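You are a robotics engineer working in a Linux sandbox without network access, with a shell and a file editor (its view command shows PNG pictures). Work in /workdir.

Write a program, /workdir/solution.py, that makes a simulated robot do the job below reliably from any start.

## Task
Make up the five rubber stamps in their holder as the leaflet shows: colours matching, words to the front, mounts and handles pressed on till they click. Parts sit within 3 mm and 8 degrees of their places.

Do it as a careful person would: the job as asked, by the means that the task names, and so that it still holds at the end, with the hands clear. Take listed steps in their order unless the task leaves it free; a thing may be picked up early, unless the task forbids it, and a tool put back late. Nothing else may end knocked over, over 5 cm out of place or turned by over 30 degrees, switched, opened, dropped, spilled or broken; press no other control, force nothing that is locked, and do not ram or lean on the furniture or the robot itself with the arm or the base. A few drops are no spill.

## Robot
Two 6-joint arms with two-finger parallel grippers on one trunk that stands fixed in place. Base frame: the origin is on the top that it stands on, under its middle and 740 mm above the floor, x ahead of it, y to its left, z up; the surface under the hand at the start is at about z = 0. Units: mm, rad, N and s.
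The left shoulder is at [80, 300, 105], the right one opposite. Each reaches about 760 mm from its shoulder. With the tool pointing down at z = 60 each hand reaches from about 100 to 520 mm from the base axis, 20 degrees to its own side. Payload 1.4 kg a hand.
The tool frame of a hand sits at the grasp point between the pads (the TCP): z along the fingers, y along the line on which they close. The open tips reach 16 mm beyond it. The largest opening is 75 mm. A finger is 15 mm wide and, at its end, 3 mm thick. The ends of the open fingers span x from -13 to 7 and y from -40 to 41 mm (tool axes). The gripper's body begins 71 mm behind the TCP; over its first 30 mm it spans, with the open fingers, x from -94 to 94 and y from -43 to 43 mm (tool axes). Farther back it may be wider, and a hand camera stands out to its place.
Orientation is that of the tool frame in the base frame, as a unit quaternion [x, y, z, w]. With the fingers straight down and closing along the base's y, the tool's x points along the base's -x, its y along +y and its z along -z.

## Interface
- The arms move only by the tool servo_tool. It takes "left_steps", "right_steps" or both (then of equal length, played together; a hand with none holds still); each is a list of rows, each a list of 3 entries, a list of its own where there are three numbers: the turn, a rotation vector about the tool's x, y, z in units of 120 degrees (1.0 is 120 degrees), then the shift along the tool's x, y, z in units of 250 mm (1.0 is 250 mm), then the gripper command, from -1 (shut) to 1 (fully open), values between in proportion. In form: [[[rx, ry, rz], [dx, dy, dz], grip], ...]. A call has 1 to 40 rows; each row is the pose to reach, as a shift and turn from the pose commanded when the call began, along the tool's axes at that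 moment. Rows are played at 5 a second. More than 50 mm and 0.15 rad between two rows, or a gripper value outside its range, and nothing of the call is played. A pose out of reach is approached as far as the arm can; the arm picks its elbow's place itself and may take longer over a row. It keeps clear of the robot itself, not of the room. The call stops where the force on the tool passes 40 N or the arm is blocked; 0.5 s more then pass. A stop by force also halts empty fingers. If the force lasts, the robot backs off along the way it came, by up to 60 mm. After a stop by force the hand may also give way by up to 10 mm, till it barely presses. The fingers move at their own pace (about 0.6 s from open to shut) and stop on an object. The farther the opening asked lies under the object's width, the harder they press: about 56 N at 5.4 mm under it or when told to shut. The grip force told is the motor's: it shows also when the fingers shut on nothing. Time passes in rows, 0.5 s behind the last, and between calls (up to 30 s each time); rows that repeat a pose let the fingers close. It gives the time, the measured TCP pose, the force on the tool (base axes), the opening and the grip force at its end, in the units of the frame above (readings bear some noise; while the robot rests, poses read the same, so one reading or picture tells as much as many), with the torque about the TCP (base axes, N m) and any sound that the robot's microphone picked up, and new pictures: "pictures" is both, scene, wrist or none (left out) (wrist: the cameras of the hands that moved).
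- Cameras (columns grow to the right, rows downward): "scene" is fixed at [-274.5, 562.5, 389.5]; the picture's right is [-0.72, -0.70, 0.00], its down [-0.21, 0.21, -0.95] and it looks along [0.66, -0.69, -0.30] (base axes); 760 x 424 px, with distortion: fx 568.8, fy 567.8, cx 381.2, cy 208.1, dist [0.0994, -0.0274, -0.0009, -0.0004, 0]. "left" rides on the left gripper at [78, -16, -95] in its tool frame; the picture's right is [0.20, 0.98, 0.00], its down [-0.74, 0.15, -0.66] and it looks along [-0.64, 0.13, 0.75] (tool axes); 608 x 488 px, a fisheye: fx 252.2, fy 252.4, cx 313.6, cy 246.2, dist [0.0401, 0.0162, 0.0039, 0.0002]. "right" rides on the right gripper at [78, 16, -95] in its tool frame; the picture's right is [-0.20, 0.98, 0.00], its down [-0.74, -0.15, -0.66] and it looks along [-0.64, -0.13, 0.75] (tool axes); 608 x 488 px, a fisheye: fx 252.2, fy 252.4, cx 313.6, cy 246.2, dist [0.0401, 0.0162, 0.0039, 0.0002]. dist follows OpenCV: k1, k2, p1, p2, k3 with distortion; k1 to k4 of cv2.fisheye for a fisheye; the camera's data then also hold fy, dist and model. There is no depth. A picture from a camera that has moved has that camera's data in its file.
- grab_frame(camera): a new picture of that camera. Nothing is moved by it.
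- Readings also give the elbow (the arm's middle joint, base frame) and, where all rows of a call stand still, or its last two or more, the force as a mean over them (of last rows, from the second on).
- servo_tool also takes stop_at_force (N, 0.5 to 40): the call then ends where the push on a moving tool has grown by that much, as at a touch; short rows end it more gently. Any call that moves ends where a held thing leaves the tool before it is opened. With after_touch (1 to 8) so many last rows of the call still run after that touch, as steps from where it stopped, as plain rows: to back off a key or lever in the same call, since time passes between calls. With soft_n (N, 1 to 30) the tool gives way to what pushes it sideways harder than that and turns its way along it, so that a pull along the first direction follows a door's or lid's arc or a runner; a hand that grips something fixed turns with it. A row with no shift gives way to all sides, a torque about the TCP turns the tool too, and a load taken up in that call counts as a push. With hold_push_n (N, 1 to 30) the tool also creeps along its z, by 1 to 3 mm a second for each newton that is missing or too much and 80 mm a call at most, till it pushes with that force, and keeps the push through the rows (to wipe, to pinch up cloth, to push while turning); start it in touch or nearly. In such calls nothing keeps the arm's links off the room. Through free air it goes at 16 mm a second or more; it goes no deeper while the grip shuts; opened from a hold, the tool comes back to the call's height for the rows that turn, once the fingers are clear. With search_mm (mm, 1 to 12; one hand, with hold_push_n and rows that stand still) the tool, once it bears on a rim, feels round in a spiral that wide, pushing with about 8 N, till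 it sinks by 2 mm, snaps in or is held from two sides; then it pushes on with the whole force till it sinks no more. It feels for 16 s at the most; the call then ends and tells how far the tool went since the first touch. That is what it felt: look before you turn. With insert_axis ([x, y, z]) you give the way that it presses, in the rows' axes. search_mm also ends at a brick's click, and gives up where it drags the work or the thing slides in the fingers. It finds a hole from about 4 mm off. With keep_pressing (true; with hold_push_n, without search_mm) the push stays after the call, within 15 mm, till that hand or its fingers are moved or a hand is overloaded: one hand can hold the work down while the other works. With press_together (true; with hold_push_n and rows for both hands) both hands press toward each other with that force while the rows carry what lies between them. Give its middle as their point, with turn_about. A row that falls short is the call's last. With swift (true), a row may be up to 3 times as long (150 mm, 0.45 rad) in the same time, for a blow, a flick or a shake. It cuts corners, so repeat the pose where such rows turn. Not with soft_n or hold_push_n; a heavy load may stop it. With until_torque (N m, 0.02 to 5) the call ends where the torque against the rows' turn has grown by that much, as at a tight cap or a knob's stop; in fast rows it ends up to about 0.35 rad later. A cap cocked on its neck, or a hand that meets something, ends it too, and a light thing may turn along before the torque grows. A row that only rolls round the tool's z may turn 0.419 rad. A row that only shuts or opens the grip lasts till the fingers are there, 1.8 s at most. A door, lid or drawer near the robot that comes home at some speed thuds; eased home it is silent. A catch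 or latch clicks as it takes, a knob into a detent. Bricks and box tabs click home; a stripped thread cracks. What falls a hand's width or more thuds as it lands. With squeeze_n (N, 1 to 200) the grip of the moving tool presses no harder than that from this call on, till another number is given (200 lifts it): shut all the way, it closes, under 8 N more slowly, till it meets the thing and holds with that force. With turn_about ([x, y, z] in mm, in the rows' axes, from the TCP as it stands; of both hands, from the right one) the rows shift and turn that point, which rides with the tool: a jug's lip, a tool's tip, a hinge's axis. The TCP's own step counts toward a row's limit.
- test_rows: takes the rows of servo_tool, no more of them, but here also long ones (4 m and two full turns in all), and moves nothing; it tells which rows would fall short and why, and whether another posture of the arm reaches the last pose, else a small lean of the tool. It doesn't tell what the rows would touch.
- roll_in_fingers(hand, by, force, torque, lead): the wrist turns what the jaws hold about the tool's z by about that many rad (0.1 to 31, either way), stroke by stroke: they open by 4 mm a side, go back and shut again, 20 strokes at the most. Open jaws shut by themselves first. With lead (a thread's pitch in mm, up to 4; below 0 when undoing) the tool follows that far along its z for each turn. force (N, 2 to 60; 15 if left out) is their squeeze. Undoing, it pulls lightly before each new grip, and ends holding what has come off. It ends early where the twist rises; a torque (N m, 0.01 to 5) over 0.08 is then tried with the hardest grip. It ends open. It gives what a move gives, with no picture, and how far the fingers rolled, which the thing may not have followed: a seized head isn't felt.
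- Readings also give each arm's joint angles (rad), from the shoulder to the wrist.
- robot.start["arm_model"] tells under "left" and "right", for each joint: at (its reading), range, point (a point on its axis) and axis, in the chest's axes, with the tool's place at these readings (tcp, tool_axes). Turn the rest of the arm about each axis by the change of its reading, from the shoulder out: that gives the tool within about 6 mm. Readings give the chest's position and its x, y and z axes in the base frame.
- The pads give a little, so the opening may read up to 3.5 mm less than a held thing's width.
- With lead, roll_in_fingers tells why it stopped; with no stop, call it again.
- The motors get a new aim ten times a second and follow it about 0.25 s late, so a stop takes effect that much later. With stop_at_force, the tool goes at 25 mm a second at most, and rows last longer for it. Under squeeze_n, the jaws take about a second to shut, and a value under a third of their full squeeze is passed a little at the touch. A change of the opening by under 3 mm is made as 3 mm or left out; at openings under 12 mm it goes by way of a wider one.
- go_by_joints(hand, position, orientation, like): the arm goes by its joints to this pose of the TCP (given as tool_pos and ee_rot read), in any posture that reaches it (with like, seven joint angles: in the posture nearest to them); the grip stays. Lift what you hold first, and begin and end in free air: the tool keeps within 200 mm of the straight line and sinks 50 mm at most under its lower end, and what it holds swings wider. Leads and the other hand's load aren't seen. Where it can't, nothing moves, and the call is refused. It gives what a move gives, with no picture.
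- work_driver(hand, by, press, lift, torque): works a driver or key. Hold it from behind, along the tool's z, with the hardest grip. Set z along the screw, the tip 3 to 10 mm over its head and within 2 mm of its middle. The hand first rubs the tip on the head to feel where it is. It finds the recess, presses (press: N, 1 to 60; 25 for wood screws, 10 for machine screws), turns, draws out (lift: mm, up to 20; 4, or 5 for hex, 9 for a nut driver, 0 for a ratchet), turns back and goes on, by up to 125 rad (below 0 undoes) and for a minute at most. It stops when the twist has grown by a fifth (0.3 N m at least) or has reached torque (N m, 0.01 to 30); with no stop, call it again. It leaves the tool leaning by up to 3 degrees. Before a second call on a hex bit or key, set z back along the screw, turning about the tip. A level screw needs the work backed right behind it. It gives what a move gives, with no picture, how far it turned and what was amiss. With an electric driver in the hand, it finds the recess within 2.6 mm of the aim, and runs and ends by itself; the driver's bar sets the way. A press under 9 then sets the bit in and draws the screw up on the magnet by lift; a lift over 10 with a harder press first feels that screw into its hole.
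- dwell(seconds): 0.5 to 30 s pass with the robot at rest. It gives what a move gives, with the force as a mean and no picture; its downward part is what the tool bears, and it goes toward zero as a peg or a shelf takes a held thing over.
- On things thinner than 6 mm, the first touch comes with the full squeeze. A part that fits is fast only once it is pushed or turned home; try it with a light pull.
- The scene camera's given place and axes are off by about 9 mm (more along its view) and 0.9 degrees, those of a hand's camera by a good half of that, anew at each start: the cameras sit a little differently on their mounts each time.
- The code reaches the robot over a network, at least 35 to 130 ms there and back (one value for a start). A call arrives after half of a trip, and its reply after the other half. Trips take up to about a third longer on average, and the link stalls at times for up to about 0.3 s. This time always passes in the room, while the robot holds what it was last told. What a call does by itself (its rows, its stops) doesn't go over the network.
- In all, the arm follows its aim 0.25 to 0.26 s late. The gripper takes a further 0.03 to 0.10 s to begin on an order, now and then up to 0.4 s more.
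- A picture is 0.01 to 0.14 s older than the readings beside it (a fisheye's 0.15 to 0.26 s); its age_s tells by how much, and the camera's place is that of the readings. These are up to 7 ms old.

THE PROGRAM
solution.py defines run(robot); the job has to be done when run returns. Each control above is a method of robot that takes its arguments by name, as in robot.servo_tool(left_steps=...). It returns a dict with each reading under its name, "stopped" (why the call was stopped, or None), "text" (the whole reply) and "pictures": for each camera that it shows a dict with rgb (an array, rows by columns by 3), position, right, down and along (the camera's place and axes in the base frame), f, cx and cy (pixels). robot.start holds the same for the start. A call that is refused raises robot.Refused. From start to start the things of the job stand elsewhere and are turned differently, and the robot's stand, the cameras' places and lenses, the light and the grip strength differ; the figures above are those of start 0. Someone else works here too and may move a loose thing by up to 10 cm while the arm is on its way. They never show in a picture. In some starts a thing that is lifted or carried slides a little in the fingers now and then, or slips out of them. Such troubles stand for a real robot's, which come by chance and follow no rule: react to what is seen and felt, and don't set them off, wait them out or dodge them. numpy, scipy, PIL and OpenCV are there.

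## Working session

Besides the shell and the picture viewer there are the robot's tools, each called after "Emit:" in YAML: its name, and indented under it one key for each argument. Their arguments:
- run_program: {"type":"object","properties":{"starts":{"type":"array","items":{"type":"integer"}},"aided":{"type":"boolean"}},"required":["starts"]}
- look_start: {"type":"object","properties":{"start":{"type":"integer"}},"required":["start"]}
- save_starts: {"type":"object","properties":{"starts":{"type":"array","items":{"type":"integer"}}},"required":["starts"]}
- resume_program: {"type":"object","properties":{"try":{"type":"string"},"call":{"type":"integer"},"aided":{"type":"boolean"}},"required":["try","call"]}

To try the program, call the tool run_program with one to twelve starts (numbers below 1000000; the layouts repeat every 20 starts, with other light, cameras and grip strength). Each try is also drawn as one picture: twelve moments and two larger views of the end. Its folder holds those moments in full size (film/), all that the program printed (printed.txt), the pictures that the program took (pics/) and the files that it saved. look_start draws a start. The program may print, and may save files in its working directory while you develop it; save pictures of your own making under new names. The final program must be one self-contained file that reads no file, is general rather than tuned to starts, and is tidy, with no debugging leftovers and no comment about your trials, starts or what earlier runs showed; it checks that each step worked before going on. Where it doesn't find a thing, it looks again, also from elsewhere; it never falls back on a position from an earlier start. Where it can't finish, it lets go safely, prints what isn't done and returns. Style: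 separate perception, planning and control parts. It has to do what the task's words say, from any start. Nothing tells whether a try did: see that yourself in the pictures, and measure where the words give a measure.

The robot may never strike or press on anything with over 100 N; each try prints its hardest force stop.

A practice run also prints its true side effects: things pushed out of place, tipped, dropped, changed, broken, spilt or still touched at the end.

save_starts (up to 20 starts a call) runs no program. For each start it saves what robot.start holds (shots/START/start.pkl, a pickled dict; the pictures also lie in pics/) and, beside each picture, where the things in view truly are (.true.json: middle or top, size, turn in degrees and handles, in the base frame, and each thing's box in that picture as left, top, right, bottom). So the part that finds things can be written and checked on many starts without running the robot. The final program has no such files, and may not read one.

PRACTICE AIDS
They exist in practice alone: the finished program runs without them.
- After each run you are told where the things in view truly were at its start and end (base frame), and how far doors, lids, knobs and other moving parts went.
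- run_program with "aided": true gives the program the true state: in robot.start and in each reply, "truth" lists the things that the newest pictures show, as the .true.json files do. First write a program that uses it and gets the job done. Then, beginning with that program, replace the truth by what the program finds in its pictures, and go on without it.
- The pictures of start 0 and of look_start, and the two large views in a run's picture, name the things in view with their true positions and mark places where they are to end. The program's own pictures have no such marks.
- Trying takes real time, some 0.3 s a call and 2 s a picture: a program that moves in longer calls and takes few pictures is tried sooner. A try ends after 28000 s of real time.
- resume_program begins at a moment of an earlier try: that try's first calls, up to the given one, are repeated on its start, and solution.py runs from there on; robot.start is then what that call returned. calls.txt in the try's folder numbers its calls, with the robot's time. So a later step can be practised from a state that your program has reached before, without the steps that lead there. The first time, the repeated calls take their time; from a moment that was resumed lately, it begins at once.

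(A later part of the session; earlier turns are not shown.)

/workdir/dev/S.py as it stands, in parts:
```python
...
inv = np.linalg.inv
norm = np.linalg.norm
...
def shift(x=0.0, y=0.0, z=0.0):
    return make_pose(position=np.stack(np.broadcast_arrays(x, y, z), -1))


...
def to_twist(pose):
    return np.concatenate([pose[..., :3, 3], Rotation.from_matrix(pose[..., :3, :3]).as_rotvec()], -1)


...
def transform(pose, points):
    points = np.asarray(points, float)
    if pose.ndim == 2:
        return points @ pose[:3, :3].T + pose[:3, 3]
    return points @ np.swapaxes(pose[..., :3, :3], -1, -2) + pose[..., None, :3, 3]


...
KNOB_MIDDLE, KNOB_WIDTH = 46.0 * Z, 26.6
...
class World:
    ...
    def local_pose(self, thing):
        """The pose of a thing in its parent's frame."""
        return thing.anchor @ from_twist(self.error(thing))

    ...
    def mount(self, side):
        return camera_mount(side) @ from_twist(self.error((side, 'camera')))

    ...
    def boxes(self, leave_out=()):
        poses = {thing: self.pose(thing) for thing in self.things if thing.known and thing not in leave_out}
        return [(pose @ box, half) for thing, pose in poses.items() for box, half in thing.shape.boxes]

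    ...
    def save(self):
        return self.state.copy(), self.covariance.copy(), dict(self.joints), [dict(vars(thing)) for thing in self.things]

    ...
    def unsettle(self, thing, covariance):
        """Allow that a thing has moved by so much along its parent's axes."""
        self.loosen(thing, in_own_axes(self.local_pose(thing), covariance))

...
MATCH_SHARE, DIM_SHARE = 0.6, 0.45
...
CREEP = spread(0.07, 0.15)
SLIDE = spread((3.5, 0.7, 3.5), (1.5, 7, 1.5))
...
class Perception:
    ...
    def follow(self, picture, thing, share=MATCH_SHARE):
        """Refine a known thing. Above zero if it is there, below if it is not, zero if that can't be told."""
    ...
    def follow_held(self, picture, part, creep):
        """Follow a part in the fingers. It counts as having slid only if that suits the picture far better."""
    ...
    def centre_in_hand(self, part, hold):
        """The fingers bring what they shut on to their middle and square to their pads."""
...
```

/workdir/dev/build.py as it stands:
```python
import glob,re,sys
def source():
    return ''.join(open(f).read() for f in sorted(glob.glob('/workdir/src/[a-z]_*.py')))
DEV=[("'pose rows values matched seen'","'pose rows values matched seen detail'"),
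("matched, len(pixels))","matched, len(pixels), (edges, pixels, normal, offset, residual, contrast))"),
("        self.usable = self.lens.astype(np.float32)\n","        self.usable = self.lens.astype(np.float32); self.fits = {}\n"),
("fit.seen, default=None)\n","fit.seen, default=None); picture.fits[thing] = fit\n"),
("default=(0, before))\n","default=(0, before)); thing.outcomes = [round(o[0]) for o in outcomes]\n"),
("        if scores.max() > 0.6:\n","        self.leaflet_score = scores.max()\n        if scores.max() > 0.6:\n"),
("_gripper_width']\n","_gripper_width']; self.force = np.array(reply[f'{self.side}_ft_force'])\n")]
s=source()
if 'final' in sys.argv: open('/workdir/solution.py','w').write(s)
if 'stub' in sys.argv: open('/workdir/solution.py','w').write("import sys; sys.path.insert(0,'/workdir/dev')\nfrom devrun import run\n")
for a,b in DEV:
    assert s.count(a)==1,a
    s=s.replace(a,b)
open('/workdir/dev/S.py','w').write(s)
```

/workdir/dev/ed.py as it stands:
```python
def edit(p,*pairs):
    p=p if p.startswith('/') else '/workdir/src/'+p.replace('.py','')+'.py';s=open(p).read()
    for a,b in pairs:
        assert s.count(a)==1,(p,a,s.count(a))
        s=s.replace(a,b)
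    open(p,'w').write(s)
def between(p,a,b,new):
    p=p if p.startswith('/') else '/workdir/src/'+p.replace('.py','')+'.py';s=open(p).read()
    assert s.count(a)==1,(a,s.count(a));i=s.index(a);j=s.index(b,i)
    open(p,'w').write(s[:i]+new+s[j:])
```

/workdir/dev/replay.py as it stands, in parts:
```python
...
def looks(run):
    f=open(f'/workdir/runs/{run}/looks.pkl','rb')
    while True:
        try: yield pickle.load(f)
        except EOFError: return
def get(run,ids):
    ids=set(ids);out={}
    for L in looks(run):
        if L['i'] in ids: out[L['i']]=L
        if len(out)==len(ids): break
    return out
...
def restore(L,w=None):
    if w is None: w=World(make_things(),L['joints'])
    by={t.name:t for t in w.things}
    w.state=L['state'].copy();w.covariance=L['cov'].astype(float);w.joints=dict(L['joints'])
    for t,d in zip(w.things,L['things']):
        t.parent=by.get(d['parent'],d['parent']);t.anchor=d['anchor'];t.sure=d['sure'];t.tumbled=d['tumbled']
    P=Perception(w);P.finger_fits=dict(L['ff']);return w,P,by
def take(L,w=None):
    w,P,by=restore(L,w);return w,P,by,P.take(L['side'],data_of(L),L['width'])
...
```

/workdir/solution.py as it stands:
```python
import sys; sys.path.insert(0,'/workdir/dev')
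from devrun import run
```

```bash
cd /workdir && ls runs/*/looks.pkl | tr '\n' ' '; echo; cat > dev/tslid.py <<'E'
import re,glob,numpy as np
# from the logs: first check_hold after each grip; change of in-hand offset
for f in sorted(glob.glob('/workdir/runs/0[23]*/log.txt')):
    if int(f.split('/')[3][:3])<23: continue
    last=None;part=None;lk=None;lean=None
    for line in open(f):
        if line.startswith('=='): part=' '.join(line.split()[1:3])
        if line.strip().startswith('look'): lk=line.split()[1]
        if line.strip().startswith('grip '): lean=re.search(r'lean (\d+)',line)[1]
        m=re.search(r'inhand \[([^\]]*)\]',line)
        if not m: continue
        v=np.array(m[1].split(),float)
        if 'gripped' in line: last=v;continue
        if last is not None and np.linalg.norm((v-last)[:3])>1.8: print(f.split('/')[3],lk,part,'lean',lean,np.round(v-last,1))
        last=v
E
python dev/tslid.py
```

```text
runs/012_start8/looks.pkl runs/013_start8/looks.pkl runs/014_start8/looks.pkl runs/015_start1/looks.pkl runs/015_start8/looks.pkl runs/019_start0/looks.pkl runs/019_start1/looks.pkl runs/019_start19/looks.pkl runs/019_start7/looks.pkl runs/023_start10/looks.pkl runs/023_start12/looks.pkl runs/023_start13/looks.pkl runs/023_start15/looks.pkl runs/023_start16/looks.pkl runs/023_start17/looks.pkl runs/023_start2/looks.pkl runs/023_start3/looks.pkl runs/023_start4/looks.pkl runs/023_start5/looks.pkl runs/023_start6/looks.pkl runs/023_start9/looks.pkl runs/024_start42/looks.pkl runs/024_start44/looks.pkl runs/024_start46/looks.pkl runs/024_start49/looks.pkl runs/024_start51/looks.pkl runs/024_start53/looks.pkl runs/024_start54/looks.pkl runs/024_start57/looks.pkl runs/026_start63/looks.pkl runs/026_start65/looks.pkl runs/026_start66/looks.pkl runs/026_start67/looks.pkl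 runs/026_start68/looks.pkl runs/026_start70/looks.pkl runs/026_start71/looks.pkl runs/026_start72/looks.pkl runs/027_start75/looks.pkl runs/027_start78/looks.pkl runs/027_start83/looks.pkl runs/027_start84/looks.pkl runs/027_start86/looks.pkl runs/027_start87/looks.pkl runs/027_start89/looks.pkl runs/027_start93/looks.pkl runs/029_start107/looks.pkl runs/029_start73/looks.pkl runs/029_start80/looks.pkl runs/029_start94/looks.pkl runs/029_start95/looks.pkl runs/029_start96/looks.pkl runs/029_start97/looks.pkl runs/029_start99/looks.pkl runs/031_start106/looks.pkl runs/032_start110/looks.pkl runs/032_start111/looks.pkl runs/032_start112/looks.pkl runs/032_start113/looks.pkl runs/032_start118/looks.pkl runs/032_start124/looks.pkl runs/032_start126/looks.pkl runs/032_start128/looks.pkl 
023_start12 63 red mount lean 30 [ 1.4 -0.2  2.1  0.   0.4 -0.1]
023_start16 49 blue mount lean 20 [-0.4  0.1 -2.  -0.2  1.   0. ]
023_start16 55 red mount lean 44 [ 0.  -2.4  4.6 -0.1  0.6  0.2]
023_start16 70 yellow mount lean 14 [-0.4  1.3  1.8  0.4  0.9 -0.8]
023_start3 48 yellow die lean 0 [ 1.9  0.2 -0.5 -0.1  0.1  0.2]
023_start5 22 red die lean 22 [-1.7  0.3 -0.7 -0.1 -0.4 -0.1]
023_start5 114 green handle lean 0 [ 1.8  0.9  0.6  1.5 -3.  -0.1]
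024_start42 49 blue mount lean 10 [-1.5  0.1 -1.2 -0.1 -0.2  0. ]
024_start42 95 green handle lean 0 [ 1.5 -1.   1.1  0.6 -0.7  0. ]
024_start53 71 yellow mount lean 7 [ 0.6 -0.5 -2.1  0.4 -0.2 -0.1]
024_start53 72 yellow mount lean 7 [-2.6  0.4 -2.5 -0.5  2.5  0.1]
024_start57 28 green die lean 22 [-0.  -1.3  3.1 -0.3 -0.2  0. ]
026_start63 22 red die lean 0 [ 0.2 -1.3  1.8 -0.1 -0.1  0.5]
026_start63 41 white die lean 7 [ 0.   1.1  1.5  0.1 -0.1  0.1]
026_start66 80 blue handle lean 0 [ 0.7  1.6  2.3  1.9  1.  -0. ]
026_start70 102 green handle lean 7 [2.8 0.7 3.5 1.1 0.4 0. ]
026_start72 73 yellow mount lean 0 [ 1.8 -0.1 -0.3  0.2  0.6 -0.1]
027_start84 58 blue mount lean 14 [ 0.   1.4  1.9  0.5 -0.1  0.1]
027_start84 126 green handle lean 0 [-0.7  1.1  1.7  0.7 -0.4  0. ]
027_start84 131 green handle lean 0 [ 2.7 -1.  -2.5 -0.4 -1.7  0.1]
027_start86 122 red handle lean 0 [ 1.5  0.6 -3.3  0.5  1.8  0. ]
027_start89 93 blue mount lean 1 [-1.8  0.1  0.   0.4  0.4  0.1]
027_start89 162 green mount lean 0 [-2.2  0.  -1.4  0.1 -0.3 -0.4]
027_start89 180 green handle lean 30 [-6.1 -0.9  1.1 -1.3  6.7  0.1]
027_start89 184 green handle lean 30 [ 3.4 -0.5  0.   0.  -1.1  0. ]
029_start107 79 yellow mount lean 0 [ 1.4 -0.4 -1.8 -0.5  0.1 -0.2]
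029_start73 42 yellow die lean 30 [ 0.8  0.1  1.7 -0.4 -0.2  0.2]
029_start80 65 red mount lean 14 [-0.6 -3.7  4.  -0.4 -0.1 -0.2]
029_start95 90 yellow mount lean 22 [-0.2 -1.1  1.5  0.3 -0.  -0. ]
029_start96 61 red mount lean 44 [ 0.  -1.2  2.1 -0.1  0.5  0.2]
031_start106 89 yellow mount lean 0 [-2.   0.  -1.6 -0.1  0.1 -0.3]
032_start113 39 yellow die lean 30 [ 2.4  0.6  3.4 -1.  -0.4  1.2]
032_start113 82 white mount lean 7 [-0.7  0.2 -2.   0.4  0.2 -0.2]
032_start118 94 red handle lean 0 [ 1.2  1.3 -0.5  1.6 -1.4  0. ]
032_start124 61 red mount lean 14 [-0.6 -2.6  2.2  0.3 -1.2 -0.6]
032_start124 103 green handle lean 0 [-1.6  1.  -3.8  1.   2.4  0. ]
032_start124 111 green handle lean 0 [ 1.  -0.8  1.7  0.4 -1.7  0. ]
032_start126 106 yellow handle lean 0 [ 1.8  0.9 -4.2  1.1 -0.7  0. ]
```

```bash
cd /workdir/dev && cat > tslid2.py <<'E'
from replay import *
rows=[]
for run in sorted(os.path.basename(os.path.dirname(f)) for f in glob.glob('/workdir/runs/0[23]*/looks.pkl')):
    if int(run[:3])<26: continue
    for L in looks(run):
        if not L['tag'].startswith('check_hold'): continue
        try: w,P,by,pic=take(L)
        except Exception as e: print(run,L['i'],e);continue
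        t=by[L['part']]
        if t.parent!=L['side']: continue
        p0=w.local_pose(t);before=w.save()
        w.unsettle(t,CREEP);firm=P.follow(pic,t);p1=w.local_pose(t);w.restore(before)
        if firm>14: rows.append((run,L['i'],t.name,firm,None));continue
        w.unsettle(t,SLIDE);slid=P.follow(pic,t);p2=w.local_pose(t)
        mid=t.shape.boxes[0][0][:3,3] if t.kind!='handle' else KNOB_MIDDLE
        d=transform(p2,mid)-transform(p0,mid);los=transform(p0,mid)-w.mount(L['side'])[:3,3];los/=norm(los)
        acc=slid>0 and (firm<=0 or firm<slid/2-2)
        rows.append((run,L['i'],t.name,firm,slid))
        if acc: print(run,L['i'],t.name,'firm %.1f slid %.1f'%(firm,slid),np.round(d,1),'along %.1f across %.1f'%(d@los,norm(d-los*(d@los))),flush=True)
print(len(rows))
E
grep -n "import" common.py; time OMP_NUM_THREADS=1 timeout 570 python tslid2.py
```

```text
1:import sys;sys.path.insert(0,'/workdir/dev')
2:import pickle,json,glob,time,os
3:from S import *
4:import S
026_start63 22 red die firm 0.8 slid 14.4 [-1.3  0.1 -1.8] along -0.8 across 2.1
026_start66 80 blue handle firm 1.6 slid 8.4 [ 1.4  0.7 -2.3] along -2.7 across 0.4
026_start70 102 green handle firm 1.4 slid 8.4 [ 2.6  1.  -3.8] along -4.7 across 0.5
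027_start84 126 green handle firm -1.0 slid 1.2 [ 1.2  0.3 -1.6] along -2.0 across 0.0
027_start84 131 green handle firm -6.0 slid 0.2 [-1.5 -0.4  2.5] along 2.9 across 0.3
027_start86 122 red handle firm -4.8 slid 0.6 [-2.3 -1.9  3.5] along 4.4 across 1.3
027_start89 180 green handle firm -4.8 slid 2.6 [-0.1  0.2 -1. ] along -0.8 across 0.7
027_start89 184 green handle firm -3.6 slid 3.4 [-1.7 -0.4  1.9] along 2.6 across 0.3
029_start80 65 red mount firm -3.4 slid 16.8 [ 2.6  0.7 -4.8] along -5.4 across 0.4
032_start118 94 red handle firm 0.2 slid 5.2 [0.  0.1 0.5] along 0.3 across 0.3
032_start124 61 red mount firm 7.2 slid 20.8 [ 2.1  0.8 -2.8] along -3.6 across 0.2
032_start124 103 green handle firm -1.0 slid 2.0 [ 0.1 -0.3  3.8] along 3.0 across 2.3
032_start124 105 green handle firm -1.0 slid 4.8 [-2.5 -0.7  2.6] along 3.6 across 0.5
032_start124 111 green handle firm 0.8 slid 5.8 [ 0.3  1.1 -1.7] along -1.7 across 1.1
032_start126 106 yellow handle firm 0.8 slid 7.2 [-1.2 -0.5  4.2] along 4.1 across 1.7
1116
real	4m31.254s
user	4m24.749s
sys	0m1.955s
```

```bash
cd /workdir; for x in "026_start66 80" "026_start70 102" "027_start84 126" "027_start86 122" "032_start124 102" "032_start124 111"; do set -- $x; echo "#### $x"; grep -A22 "look $2 " runs/$1/log.txt | cut -c1-150 | grep -v "^  look.*finish" | sed -e 's/ H:.*//' | head -20; done; grep -n "SEAT_DEPTH =" src/*.py
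```

```text
#### 026_start66 80
  look 80 r check_hold<check_hold hb:27/31
    before [-2.6  0.5 46.1 -0.6  0.1  0. ] after [-2.6  1.4 47.8  1.3  1.2 -0. ] inhand [-0.4  1.3  2.4  1.8  1.4 -0. ] w 25.2
  look 81 r check_hold<check_hold hb:28/32
    before [-1.5 -0.3 12.8 -0.1 -0.1  0.1] after [-1.3 -0.6 12.7 -0.2 -0.1  0. ] inhand [-0.4  1.2  2.5  1.6  1.5 -0. ] w 25.2
      485 [ 1.  -1.  11.6  0.  -0.2 -0.1] F [ 0.7 -0.3  6.2] 
      486 [ 0.2  0.2 11.4  0.1 -0.1 -0.1] F [1.6 0.1 6.8] 
      487 [ 0.4  0.9 11.4 -0.2 -0.3  0.1] F [ 0.5 -0.9  5.7] 
      488 [-1.1  0.2 11.4 -0.1 -0.3 -0.1] F [ 0.1 -0.3  6.5] 
  look 82 r check_hold<check_hold hb:26/32
    before [-0.1  0.9 12.2  0.3  0.2 -0.1] after [-0.4  0.4 12.2  0.1  0.4 -0. ] inhand [-0.4  1.1  2.7  1.3  1.7 -0. ] w 25.2
      493 [0.8 0.2 3.6 0.  0.  0.2] F [0.5 0.1 0.2] 
      494 [ 0.7 -0.2  3.  -0.1 -0.   0.2] F [-0.2 -0.2  4. ] 
  look 83 r has_entered
    entered True
  seated [ 0.9 -0.6  2.9 -0.1 -0.1  0. ]
   call 497 servo_tool None ['heard: snap']
      497 [-1.6  1.9 -0.6  0.3  0.4  0.1] F [-1.   0.1 18.2] 
      498 [ 0.5 -0.   2.2 -0.1 -0.3  0.1] F [-0.7  0.2  2.5] 
  let_go blue mount [ 297.3 -101.1   36.6] clicks 1
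  check True [  0.2   0.3   0.    0.9   0.2 165. ]
#### 026_start70 102
  look 102 r check_hold<check_hold hg:30/36
    before [-0.9 -0.6 14.  -0.3  0.3  0.2] after [ 1.   0.9 17.4  0.8  0.7  0. ] inhand [2.  1.8 3.9 2.5 0.9 0. ] w 25.2
      666 [ 0.  -0.2 12.4  0.5  0.3 -0.1] F [0.8 0.7 9.4] 
      667 [ 0.2  0.7 12.4  0.6  0.4  0.1] F [ 1.  -0.1  8.3] 
      668 [-0.5  0.3 12.4  0.5  0.2 -0.1] F [ 0.1 -0.2  8.6] 
      669 [ 0.7 -0.8 12.2  0.4  0.4 -0. ] F [ 1.4 -0.5  9.3] 
  look 103 r check_hold<check_hold hg:27/36
    before [ 0.4  1.  13.   0.2  0.1  0.2] after [-0.1  1.  13.2 -0.2  0.2  0.4] inhand [2.  1.7 4.  2.2 1.  0. ] w 25.2
      674 [ 0.1  0.4 12.6 -0.2  0.1 -0.1] F [ 0.5 -0.4 10.5] 
      675 [-0.5 -0.6 12.6 -0.   0.6 -0. ] F [0.9 0.9 7.1] 
      676 [ 0.2 -0.5 12.6  0.1  0.5 -0. ] F [0.3 0.5 8.4] 
      677 [-1.4  1.6 12.6  0.2  0.8 -0. ] F [-1.   0.3  7.9] 
      678 [ 3.   0.   4.5 -0.1 -0.3 -0. ] F [-0.1 -0.7  1.2] 
      679 [ 2.7 -0.5  4.  -0.2 -0.3 -0. ] F [ 1.5 -0.6  7.2] 
  look 104 r has_entered
    entered True
  seated [ 2.1  0.1  3.9 -0.1 -0.3 -0. ]
   call 682 servo_tool None ['heard: snap']
      682 [ 3.5 -0.8  1.5 -0.1 -0.3 -0. ] F [ 0.5 -1.4 20.5] 
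      683 [ 3.2 -0.4  3.1  0.2 -0.3 -0.2] F [ 0.2 -0.6  3.8] 
#### 027_start84 126
  look 126 r check_hold<check_hold hg:21/33
    before [ 2.3  3.9 46.3  0.8 -0.3  0.1] after [ 2.5  4.2 48.   1.5 -0.9  0. ] inhand [-0.7  1.6  2.   1.  -0.6  0. ] w 25.2
  look 127 r check_hold<check_hold hg:29/38
    before [ 0.  -0.2 13.7 -0.  -0.  -0.4] after [ 0.3 -0.8 14.3  0.  -0.3 -0.5] inhand [-1.1  1.9  2.5  1.  -0.7  0. ] w 25.2
      823 [ 0.2  0.9 11.4  0.6  0.2  0.2] F [1.3 0.  6.6] 
      824 [-0.4 -0.7 11.1  0.3  0.2  0.1] F [ 0.5 -0.9  6.8] 
      825 [ 0.5  0.3 11.2  0.5  0.3  0.4] F [ 2.  -0.8  6.7] 
      826 [-0.8 -0.4 11.   0.8  0.3  0.2] F [-0.8 -0.9  6. ] 
  look 128 r check_hold<check_hold hg:25/38
    before [-0.1 -0.  13.2 -0.   0.   0.1] after [ 1.4 -1.5 13.5 -0.  -0.3  0.2] inhand [-1.3  2.   2.9  1.  -0.9  0. ] w 25.2
      831 [-0.   0.2 11.5  0.2 -0.1  0.1] F [ 1.4 -1.   7.6] 
      832 [ 0.  -1.3 11.4 -0.  -0.2  0.2] F [ 1.1 -0.1  8.8] 
      833 [-0.3 -0.  11.5  0.4 -0.1  0.2] F [-0.1 -0.3  6.6] 
      834 [ 1.2  0.9 11.5  0.5 -0.2  0.1] F [ 1.4 -0.6  6.4] 
      835 [ 0.8 -0.9 11.3  0.  -0.3 -0.1] F [ 1.4 -1.1  8.3] 
      836 [-0.9  0.7 11.7  0.3 -0.1  0.1] F [ 1.  -0.4  6.8] 
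  look 129 r check_hold<check_hold hg:23/37
    before [-0.2 -0.6 12.4 -0.3  0.  -0.2] after [ 0.6 -1.5 12.5  0.  -0.8 -0. ] inhand [-0.9  2.2  3.1  1.4 -1.6  0. ] w 25.2
      841 [ 1.2  0.2 11.9  0.5 -0.1 -0.1] F [1.8 0.1 7.6] 
      842 [-1.4 -0.9 12.   0.4  0.1  0.2] F [ 0.5 -1.2  6.9] 
#### 027_start86 122
  look 122 r check_hold<check_hold hr:24/39
    before [-0.8 -0.1 46.3 -0.1 -0.1  0.1] after [-1.8 -4.6 37.3 -1.1  1.7  0.7] inhand [ 0.7  0.7 -2.9  0.9  2.  -0. ] w 25.1
  look 123 r check_hold<check_hold hr:26/40
    before [-0.3  0.1 13.5 -0.2 -0.  -0. ] after [-0.6 -4.1  9.  -1.6  0.1  0.1] inhand [ 0.9  0.7 -3.3  0.6  2.2 -0. ] w 25.1
      713 [-0.3  2.3  4.9  0.8  0.  -0.2] F [-0.2 -0.8  0.3] 
      714 [ 0.8  2.8  0.6  0.9 -0.1 -0.3] F [-0.2 -0.2  2. ] 
  look 124 r has_entered
    entered False
  look 125 r check_hold<check_hold hr:26/39
    before [-0.2  1.2 12.5  0.3  0.   0.1] after [-0.5 -3.4  7.8 -1.1  0.1  0.3] inhand [ 1.2  0.8 -3.8  0.5  2.2 -0. ] w 25.1
      721 [-0.6 -0.8  5.6 -0.2  0.4 -0.1] F [ 0.3  0.1 -0.2] 
      722 [-1.   0.7  0.5  0.1  0.4 -0.2] F [-0.3 -0.3  0.2] 
  look 126 r has_entered
    entered True
  seated [-1.1  0.6  0.4  0.2  0.4 -0.2]
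      725 [ 0.7  1.3 -2.7  0.3 -0.4 -0.2] F [ 0.3  0.1 16.9] 
      726 [ 1.1  1.4 -3.1  0.2 -0.3 -0.3] F [-0.3 -0.2 21.2] 
      727 [ 1.8 -0.3 -4.6 -0.  -0.6 -0.3] F [ 1.3  0.2 23.8] 
      728 [ 2.4 -0.9 -6.  -0.  -0.7 -0.2] F [ 0.5 -0.3 26.1] 
      729 [ 0.5  2.1  0.7  0.7  0.1 -0.5] F [ 0.1 -0.7 -1.4] 
#### 032_start124 102
  look 102 r check_hold<check_hold hg:24/37
    before [-2.6 -0.  46.2 -0.5  0.6 -0.2] after [-3.1  0.6 46.3 -0.5  0.3 -0.3] inhand [ 0.2 -0.5  0.2 -0.  -0.4 -0. ] w 25.0
  look 103 r check_hold<check_hold hg:20/30
    before [ 0.9 -0.1 13.  -0.1  0.2  0.2] after [-0.9  1.4  9.3  0.9  2.7  0.1] inhand [-1.4  0.5 -3.6  1.   2.  -0. ] w 25.0
      631 [-0.1  0.8  3.1 -0.2 -0.1  0.1] F [-0.3 -0.3  0.1] 
      632 [-0.2  0.5 -1.5 -0.2 -0.1  0.1] F [ 0.4 -0.3  0. ] 
  look 104 r has_entered
    entered False
  look 105 r check_hold<check_hold hg:24/32
    before [ 0.1 -0.5 13.5 -0.4 -0.  -0.1] after [-0.8  0.9 13.  -1.1 -1.  -0.5] inhand [-1.4  0.8 -4.1  0.4  0.9 -0. ] w 25.0
      639 [ 0.   0.2  5.8  0.2 -0.1  0.1] F [-0.2  0.6  2.8] 
      640 [ 0.2 -0.3  5.5  0.1 -0.1  0.1] F [ 1.7 -0.5  7.3] 
      641 [-0.1 -0.5  5.  -0.5  0.1  0.1] F [-0.2 -0.3  9.2] 
  look 106 r has_entered
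    entered False
  look 107 r check_hold<check_hold hg:23/33
    before [-0.6  0.3 12.3  0.2 -0.1 -0. ] after [-0.2  1.  12.6  0.1 -0.3 -0.3] inhand [-1.2  0.7 -3.8  0.4  0.4 -0. ] w 25.0
      648 [ 0.4  0.2  6.  -0.1 -0.1 -0.1] F [-0.7 -0.8  2.2] 
      649 [ 0.3 -0.   5.7 -0.4  0.1 -0.1] F [ 0.5 -1.1  6.1] 
      650 [ 0.1 -0.3  5.3 -0.8  0.1 -0.2] F [-0.3 -1.  10.4] 
#### 032_start124 111
  look 111 r check_hold<check_hold hg:28/37
    before [195.   28.6   0.1 -28.5  45.6 115.1] after [195.5  32.3   0.3 -26.6  45.1 115.4] inhand [ 0.2 -0.2 -1.2  0.  -1.4 -0. ] w 25.0
      670 [196.7  11.6 -31.8 -29.   46.3 115. ] F [-0.1 -0.1  0.7] 
  let_go None [233.6 -43.6   2.6] clicks 0
== green handle call 674 t 1100 real 868
  look 112 r view<look_closely
  look 113 l view<look_closely
  located green handle [213.5 -56.5  11.2] tilt 80 head -127 True [47, 32, 45, 13, 12, 20, 0, -6, 34, -14, -10, 19]
  look 114 r pick
  grip right [198. -65.  23.] lean 44 w 26.6 hold [-7.5  0.5 52.2] room 0.44
  down 3.0>2.9 1.3>1.3 0.9>0.9 0.3>0.3
  look 115 r grip hg:24/34
  gripped 25.0 inhand [ 0.6 -0.2  1.4 -0.1 -0.5  0. ]
  look 116 r check_hold<check_hold hg:16/16
    before [-15.5   1.   41.2   0.1  -0.1  -0.3] after [-16.3   1.9  41.   -0.   -0.7  -0.1] inhand [ 0.5 -0.3  1.4 -0.2 -0.9  0. ] w 25.0
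  look 117 r check_hold<check_hold hg:17/18
    before [-0.3  0.2 13.4  0.1  0.2 -0.1] after [-0.1  0.3 13.1  0.3  0.2 -0.2] inhand [ 0.6 -0.2  1.4 -0.2 -1.   0. ] w 25.0
      713 [-0.5 -0.5  3.1 -0.4  0.  -0.1] F [ 0.4 -1.   0.9] 
      714 [ 0.9 -0.2  1.6 -0.1 -0.4 -0.2] F [ 0.1 -0.1  1.2] 
  look 118 r has_entered
src/g_planning.py:25:SEAT_DEPTH = {'die': POCKET_DEPTH, 'mount': DIE_PEG, 'handle': HANDLE_PEG}
```

```bash
cd /workdir && grep -n "DIE_PEG\b.*=\|HANDLE_PEG.*=" src/*.py | head -3; for x in "029_start80 65" "032_start124 61" "029_start96 61" "026_start63 22" "032_start113 39" "031_start106 89" "024_start57 28"; do set -- $x; echo "#### $x"; grep -B3 -A16 "look $2 " runs/$1/log.txt | cut -c1-150 | grep -v "^  look.*finish" | sed -e 's/ H:.*//' | head -17; done; grep -n "def spread" -A6 src/a_geometry.py; grep -n "def unsettle" -A10 src/d_world.py
```

```text
src/b_shapes.py:11:DIE_HEIGHT, DIE_PEG = 10.0, 6.0
src/b_shapes.py:13:HANDLE_PEG = 10.0
#### 029_start80 65
  down 4.5>4.5 1.1>1.1 1.0>1.0 -0.9>-1.3 4.8>5.0 2.8>2.8 0.1>0.1
  look 64 r grip mr:72/78
  gripped 49.0 inhand [ 0.1  0.6 -1.1 -0.3 -0.   0. ]
  look 65 r check_hold<check_hold mr:51/57
    before [ 1.8 -6.6 40.7  0.1 -0.6  0.2] after [  1.8 -11.   44.5  -0.3  -0.7  -0.2] inhand [-0.5 -3.1  2.9 -0.7 -0.1 -0.2] w 49.0
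  look 66 r check_hold<check_hold mr:55/57
    before [ 0.4 -0.2  8.  -0.1  0.1 -0.2] after [ 1.  -0.5  8.  -0.1  0.2  0.1] inhand [-0.6 -3.1  2.9 -0.7  0.1  0.2] w 49.0
      421 [-0.4  0.2  7.7  0.2 -0.3  0.2] F [0.5 0.6 9. ] 
      422 [ 0.  -1.2  3.   0.2 -0.1  0.1] F [-0.3 -0.5  5. ] 
      423 [ 0.  -1.2  3.1  0.2 -0.1  0.1] F [-0.1  0.1  4.4] 
  look 67 r has_entered
    entered True
  seated [ 0.1 -1.2  3.   0.2 -0.2  0.1]
   call 426 servo_tool None ['heard: snap']
      426 [ 1.1 -2.3  0.4 -0.  -0.2 -0.1] F [-1.5 -1.8 20. ] 
      427 [-0.4 -1.4  1.9  0.3  0.1  0.1] F [-0.5  0.2  3.2] 
  let_go red die [ 259.  -146.7   27.9] clicks 1
#### 032_start124 61
  down 5.5>5.3 0.3>0.0
  look 60 r grip mr:77/78 L:10/13 my:44/52
  gripped 49.0 inhand [ 0.  -0.3  0.9  0.3  0.   0.1]
  look 61 r check_hold<check_hold mr:55/57
    before [-0.2 -6.  39.2 -0.  -0.4  0.1] after [-0.2 -9.5 41.2  0.1 -1.6 -0.4] inhand [-0.6 -2.9  3.1  0.6 -1.2 -0.5] w 49.0
  look 62 r check_hold<check_hold mr:56/58
    before [-0.5 -0.   8.7 -0.  -0.4  0.3] after [-0.6 -1.1  9.2 -0.5 -0.3  0.3] inhand [-0.7 -3.5  3.5 -0.  -1.  -0.5] w 49.0
      364 [ 1.1  0.9  8.4  0.5  0.5 -0.5] F [-1.4 -1.4  7.2] 
      365 [-1.1 -2.7  4.1 -0.   0.1 -0.3] F [-0.3 -0.3  4.2] 
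      366 [-1.3 -2.6  4.  -0.1  0.1 -0.2] F [ 1.  -1.   4.6] 
  look 63 r has_entered
    entered False
  look 64 r check_hold<check_hold mr:56/57
    before [ 0.7  0.2  8.9 -0.1  0.1 -0. ] after [ 0.5 -0.7  9.3 -0.5  0.2 -1.3] inhand [-0.8 -3.8  3.6 -0.4 -1.  -0.5] w 49.0
      373 [-1.3 -1.6  8.4  0.5 -0.1 -0.2] F [0.6 1.2 8.4] 
      374 [-0.  -1.9  4.3  0.4 -0.1 -0.4] F [0.  0.1 5.8] 
      375 [-0.5 -1.8  4.2  0.5 -0.1 -0.4] F [1.  0.6 5.9] 
#### 029_start96 61
  down 5.5>5.5 -2.8>-2.7 1.5>1.5 1.2>1.5 1.7>1.7 -0.8>-0.8
  look 60 r grip mr:68/91 L:10/12
  gripped 49.8 inhand [ -1.6   0.    0.6  -0.6  -0.7 -13.3]
  look 61 r check_hold<check_hold mr:17/21
    before  after  inhand [ -1.6  -1.2   2.7  -0.7  -0.2 -13.1] w 49.8
  let_go None [ 301.6 -364.8    2. ] clicks 1
== red mount call 394 t 659 real 659
  look 62 r pick
  grip right [ 305. -368.   21.] lean 0 w 32.0 hold [ 0.  -0.  21.4] room 0.64
  down 4.0>3.9 1.1>1.1 0.8>0.7
  look 63 r grip mr:75/78
  gripped 31.2 inhand [ 0.9 -0.1  0.5 -0.  -0.1 -0. ]
  look 64 r check_hold<check_hold mr:51/55
    before [ 1.   0.5 41.7  0.3 -0.2  0.2] after [ 2.6 -0.2 41.4  0.2 -0.4 -0.1] inhand [ 1.  -0.1  0.5  0.  -0.2 -0.2] w 31.2
  look 65 r check_hold<check_hold mr:50/55
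    before [ 0.  -0.5  8.9  0.1  0.  -0.2] after [ 0.9 -1.2  8.9  0.1  0.  -0.3] inhand [ 1.  -0.   0.5  0.2 -0.2 -0.2] w 31.2
      421 [-0.9  0.5  1.1  0.   0.1  0.4] F [-1.1 -0.8  2.4] 
#### 026_start63 22
  down 4.6>4.6 0.8>0.8 0.0>0.0
  look 21 l grip dr:39/42 dg:35/47
  gripped 48.9 inhand [-0.1  0.1  0.5  0.   0.1  0.1]
  look 22 l check_hold<check_hold dr:36/36
    before [-0.3 -1.4 42.8  0.2 -0.7  0.2] after [ 0.4 -2.4 43.8  0.2 -0.3  0.8] inhand [ 0.1 -1.2  2.3 -0.1  0.   0.6] w 48.9
  look 23 l check_hold<check_hold dr:36/36
    before [0.4 0.6 8.8 0.2 0.3 0.1] after [ 0.4 -0.4  8.   0.2  0.4 -0.3] inhand [ 0.  -1.1  2.5  0.   0.1  0.5] w 48.9
      124 [ 2.4  2.6  4.3 -0.1 -0.4  0.1] F [-0.9 -0.8  3.1] 
      125 [ 0.6  0.4  1.8 -0.1 -0.3  0. ] F [ 1.  -1.1  2.5] 
  seated [ 0.6  0.4  1.8 -0.1 -0.3  0. ]
  let_go holder [ 223.  -116.1   18.1] clicks 0
  check True [ 0.2 -0.3  0.1  0.   0.   0.2]
== green die call 131 t 0 real 389
  look 25 l view<look_closely dg:47/47 L:7/17 dy:42/52 dw:24/29
  located green die [376.  233.9   5.5] tilt 0 head -113 False [82, 108, 106, 110]
  look 26 l pick
  look 27 l pick
#### 032_start113 39
  down 2.8>2.8 1.4>1.3 1.1>1.1 1.1>1.0
  look 38 l grip dy:54/57
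  gripped 34.7 inhand [-0.5  1.8 -0.7 -0.7 -0.3 13.8]
  look 39 l check_hold<check_hold dy:21/24
    before  after  inhand [ 1.9  2.4  2.7 -1.7 -0.7 15. ] w 34.7
  let_go None [ 130.1 -168.9    2.1] clicks 0
== yellow die call 240 t 451 real 687
  look 40 r pick
  grip right [ 127. -170.   22.] lean 0 w 36.0 hold [-0.  -0.  22.3] room 0.58
  down 3.4>3.4 1.5>1.5 0.1>0.1
  look 41 r grip dy:47/48
  gripped 35.0 inhand [ 0.5 -0.1  0.4 -0.1 -0.  -0. ]
  look 42 r check_hold<check_hold dy:30/30
    before [-0.3 -1.2 42.1  0.2  0.1 -0.2] after [-2.9 -0.5 41.8 -0.1  0.8 -0.1] inhand [-0.2  0.   0.5 -0.3  0.2 -0. ] w 35.0
  look 43 r check_hold<check_hold dy:29/29
    before [-0.1  0.4  7.3  0.1 -0.2 -0.1] after [-0.5 -0.1  7.   0.   0.2 -0.1] inhand [-0.3  0.1  0.5 -0.4  0.3  0.1] w 35.0
      269 [ 2.9  1.1  4.   0.2 -0.1 -0.1] F [0.1 0.4 4.5] 
#### 031_start106 89
  down 3.3>3.3 1.1>1.1 0.2>0.2
  look 88 r grip my:62/73
  gripped 35.3 inhand [ 0.7  0.1  0.3  0.1 -0.2  0.1]
  look 89 r check_hold<check_hold my:51/54
    before [ 0.7  0.3 41.1  0.1 -0.1 -0.2] after [ 0.8  0.6 37.9  0.  -0.2 -0.5] inhand [-1.3  0.1 -1.3  0.  -0.1 -0.2] w 35.3
  look 90 r check_hold<check_hold my:49/55
    before [-0.2  0.   9.  -0.2  0.1 -0.2] after [ 1.4  0.2  7.4 -0.2 -0.1 -0.2] inhand [-1.2  0.  -1.5 -0.  -0.3 -0.2] w 35.3
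      500 [ 0.3  1.1  7.5  0.6 -0.1 -0.2] F [-0.8 -0.9  6.5] 
      501 [-1.2 -0.3  7.2  0.4 -0.1 -0.1] F [-0.8 -1.2  6.8] 
      502 [-2.   0.   7.6  0.1 -0.1  0.2] F [ 0.3 -1.3  9.1] 
      503 [-1.3  0.8  7.7  0.3  0.1  0.2] F [ 0.3 -1.4  8.7] 
  look 91 r check_hold<check_hold my:48/55
    before [-0.3 -0.5  9.6 -0.1  0.2 -0.4] after [ 1.8 -0.5  7.6  0.  -0.9 -0.2] inhand [-1.   0.1 -1.9  0.1 -1.4 -0.1] w 35.3
      508 [-1.1  0.1  7.2  0.3  0.1  0.4] F [ 0.3 -0.9  7.7] 
      509 [-1.9  0.6  7.1  0.2 -0.1  0.4] F [ 0.5 -2.4 10.4] 
      510 [-1.1  0.4  7.1 -0.1  0.1  0.3] F [ 0.8 -1.3  8.5] 
      511 [-1.9 -1.3  7.3 -0.3  0.2  0.4] F [ 0.7 -1.6  8.1] 
#### 024_start57 28
  down 4.4>3.4 1.9>1.9 -0.1>-0.1
  look 27 l grip dg:47/47 L:20/30 dw:16/45 hr:42/56
  gripped 42.7 inhand [ 0.   0.4 -2.9  0.2 -0.1  0.1]
  look 28 l check_hold<check_hold dg:31/32
    before  after  inhand [-0.  -0.9  0.2 -0.1 -0.3  0.1] w 42.7
  let_go None [355.2  27.6   0.7] clicks 0
== green die call 160 t 278 real 437
  look 29 r pick
  grip right [354.  26.  22.] lean 0 w 44.0 hold [ 0.   0.  22.3] room 0.42
  down 3.1>3.0 1.2>1.1 1.0>1.0 -0.5>-0.5
  look 30 r grip dg:36/36
  gripped 43.0 inhand [ 0.   0.2  0.9 -0.  -0.   0. ]
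  look 31 r check_hold<check_hold dg:33/33
    before [-1.1  0.9 40.4  0.2  0.1  0.2] after [-2.7  0.5 40.2  0.2  0.4  0.3] inhand [ 0.1 -0.3  0.9  0.1  0.2 -0.1] w 43.0
  look 32 r check_hold<check_hold dg:33/33
    before [ 0.1 -0.7  7.8 -0.3 -0.3 -0.1] after [ 0.3 -0.2  7.7 -0.3 -0.4 -0.4] inhand [-0.  -0.3  0.9  0.1  0.  -0.2] w 43.0
      191 [ 2.2  2.5  4.  -0.   0.3  0.1] F [1.7 0.  6.8] 
100:def spread(shifts, degrees):
101-    """Covariance of a twist from its standard deviations."""
102-    return np.diag(np.r_[np.broadcast_to(shifts, 3), np.broadcast_to(degrees, 3) * DEG] ** 2)
103-
104-
105-def in_own_axes(pose, covariance):
106-    """A twist covariance given along the parent's axes, restated along the pose's own."""
194:    def unsettle(self, thing, covariance):
195-        """Allow that a thing has moved by so much along its parent's axes."""
196-        self.loosen(thing, in_own_axes(self.local_pose(thing), covariance))
197-
198-    def correct(self, predict, pose, rows, values, limit=np.inf):
199-        """Take in that `rows` times the twist from `pose` to the frame `predict()` equals `values`.
200-
201-        Nothing changes if that is more surprising than `limit`; returns whether it was taken in.
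202-        """
203-        before = self.state.copy()
204-        noise = np.eye(len(rows)) + rows @ MODEL_ERROR @ rows.T
```

```bash
cd /workdir/dev && python - <<'E'
from ed import between
between('f_perception',"    def follow_held(","    def centre_in_hand(",'''    def follow_held(self, picture, part, creep):
        """Follow a part in the fingers. It counts as having slid only if that suits the picture far better, or alone."""
        before = self.world.save()
        self.world.unsettle(part, SLIDE)
        slid, after_slide = self.follow(picture, part), self.world.save()
        self.world.restore(before)
        self.world.unsettle(part, creep)
        firm = self.follow(picture, part)
        is_far_better = slid > 0 and firm < min(slid / 2 - 2, slid - 8)
        if firm < 0 and not is_far_better:
            firm = self.follow(picture, part, DIM_SHARE)
        if is_far_better or firm <= 0 < slid:
            self.world.restore(after_slide)
            return slid
        return firm

''')
E
cd .. && python dev/build.py stub && cd dev && cat > tslid3.py <<'E'
from replay import *
cases={'026_start63':[22],'026_start66':[80,81,82],'026_start70':[101,102],'027_start84':[126,127],'027_start86':[122],'027_start89':[180],'029_start80':[65],'032_start118':[94],'032_start124':[61,102,103],'032_start126':[106,100,94,120]}
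for run,ids in cases.items():
    for i,L in get(run,ids).items():
        out=[]
        for dz in (0,-3,3,-5):
            w,P,by,pic=take(L);t=by[L['part']]
            p0=w.local_pose(t)
            if dz: t.anchor=t.anchor@shift(0,0,dz)
            s=P.follow_held(pic,t,CREEP);d=to_twist(inv(p0)@w.local_pose(t))
            out.append('%5.1f %s'%(s,np.round(d[:3],1)))
        print(run,i,t.name,' | '.join(out),flush=True)
E
OMP_NUM_THREADS=1 python tslid3.py
```

```text
026_start63 22 red die  14.4 [ 0.1 -1.3  1.8] |  13.4 [ 0.  -3.4  0.2] |  14.4 [-0.  -0.6  2.9] |  14.8 [ 0.2 -1.6  1.3]
026_start66 80 blue handle   1.6 [-0.3  1.1  0.3] |   4.0 [-1.2  0.3 -2.7] |   7.4 [0.7 1.5 2.5] |  -8.4 [ 0. -0. -5.]
026_start66 81 blue handle   7.8 [ 0.  -0.   0.1] |   8.8 [-0.2 -0.2 -0.1] |   4.6 [0.1 0.  0.4] |   2.8 [-0.9 -0.2 -4.9]
026_start66 82 blue handle   6.8 [ 0.  -0.   0.1] |   7.4 [-0.3 -0.3 -0.3] |   6.4 [ 0.2 -0.1  0.7] |   7.4 [-0.4 -0.3 -0.6]
026_start70 101 green handle   7.8 [-0.   1.2  0.1] |   5.8 [-1.4  1.6 -3.1] |   8.4 [1.4 1.3 2.3] |   7.8 [-2.5  1.7 -5.3]
026_start70 102 green handle   1.4 [0.1 0.2 0.1] |   6.8 [-2.5  0.2 -4.9] |   8.4 [2.1 0.5 1.8] |   6.8 [-2.7  0.1 -5.4]
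027_start84 126 green handle   4.9 [-0.1  0.8  0.4] |   1.6 [ 1.2  0.5 -2.7] |   3.6 [-1.1  1.3  2.4] |   2.0 [ 1.9  0.1 -4.7]
027_start84 127 green handle   4.6 [-0.3  0.3  0.5] |   1.4 [ 0.9 -0.4 -3.8] |   2.8 [-0.4  0.3 -0.4] |   5.2 [-0.1  0.3 -1.2]
027_start86 122 red handle   0.9 [ 0.6 -0.6  0.6] |  -1.0 [-0.  0. -3.] |   1.2 [-0.5 -1.5  3.3] |   0.6 [ 0.3 -0.1 -4.6]
027_start89 180 green handle   1.6 [-0.3 -0.1  0.2] |  -1.9 [ 0.  0. -3.] |  -5.6 [-0. -0.  3.] |  -6.6 [ 0.1  0.  -5. ]
029_start80 65 red mount  16.8 [-0.6 -3.7  4. ] |  18.8 [-0.6 -3.5  3.8] |   4.6 [-0.3 -1.5  2.3] |  18.8 [-0.6 -3.4  3.6]
032_start118 94 red handle   0.2 [ 1.3  1.1 -0.3] |   1.6 [ 1.5 -0.1 -2.5] |   2.2 [ 1.3  1.3 -0.1] |   1.0 [ 1.4 -0.4 -4.9]
032_start124 61 red mount  20.8 [-0.6 -2.6  2.3] |  20.8 [-0.6 -2.5  2.2] |  18.8 [-0.6 -1.9  1.7] |  20.8 [-0.6 -2.2  2. ]
032_start124 102 green handle   0.4 [-0.2 -0.4  0.2] |   4.2 [-1.2  0.3 -2.6] |   4.6 [ 0.7 -1.   2.3] |   1.6 [-1.4  1.  -4.7]
032_start124 103 green handle   5.3 [ 0.1 -0.1  0. ] |   3.6 [-0.3  0.3 -3. ] |   6.6 [ 0.7 -0.5  1.5] |   4.4 [-2.6  1.7 -6.6]
032_start126 94 red handle   6.8 [ 0.4 -1.2  0.2] |   2.2 [ 1.3 -0.5 -2.4] |   7.4 [-1.2 -1.3  2.4] |   8.8 [ 0.8 -1.3  0.1]
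032_start126 100 green handle   9.8 [-0.3 -0.3  0.1] |   6.8 [ 0.7 -1.2 -2.2] |   6.8 [-0.6  0.6  2.3] |   6.0 [-0.  -0.4 -1.3]
032_start126 106 yellow handle   0.8 [-0.4 -0.  -0.1] |   5.2 [ 0.8  0.5 -3.2] |   0.8 [-1.6 -0.4  2.3] |   9.2 [ 1.6  0.8 -4.8]
032_start126 120 white handle   9.8 [ 0.5 -0.1  0.4] |   7.8 [ 1.8 -0.3 -2. ] |   9.8 [-0.7  0.2  2.5] |   6.6 [ 3.2 -0.8 -4.4]
```

```bash
cd /workdir && cat dev/inject.json; cat solution.py | head -20; cp -r src /workdir/dev/src_033
```

```text
{}
import sys; sys.path.insert(0,'/workdir/dev')
from devrun import run
```

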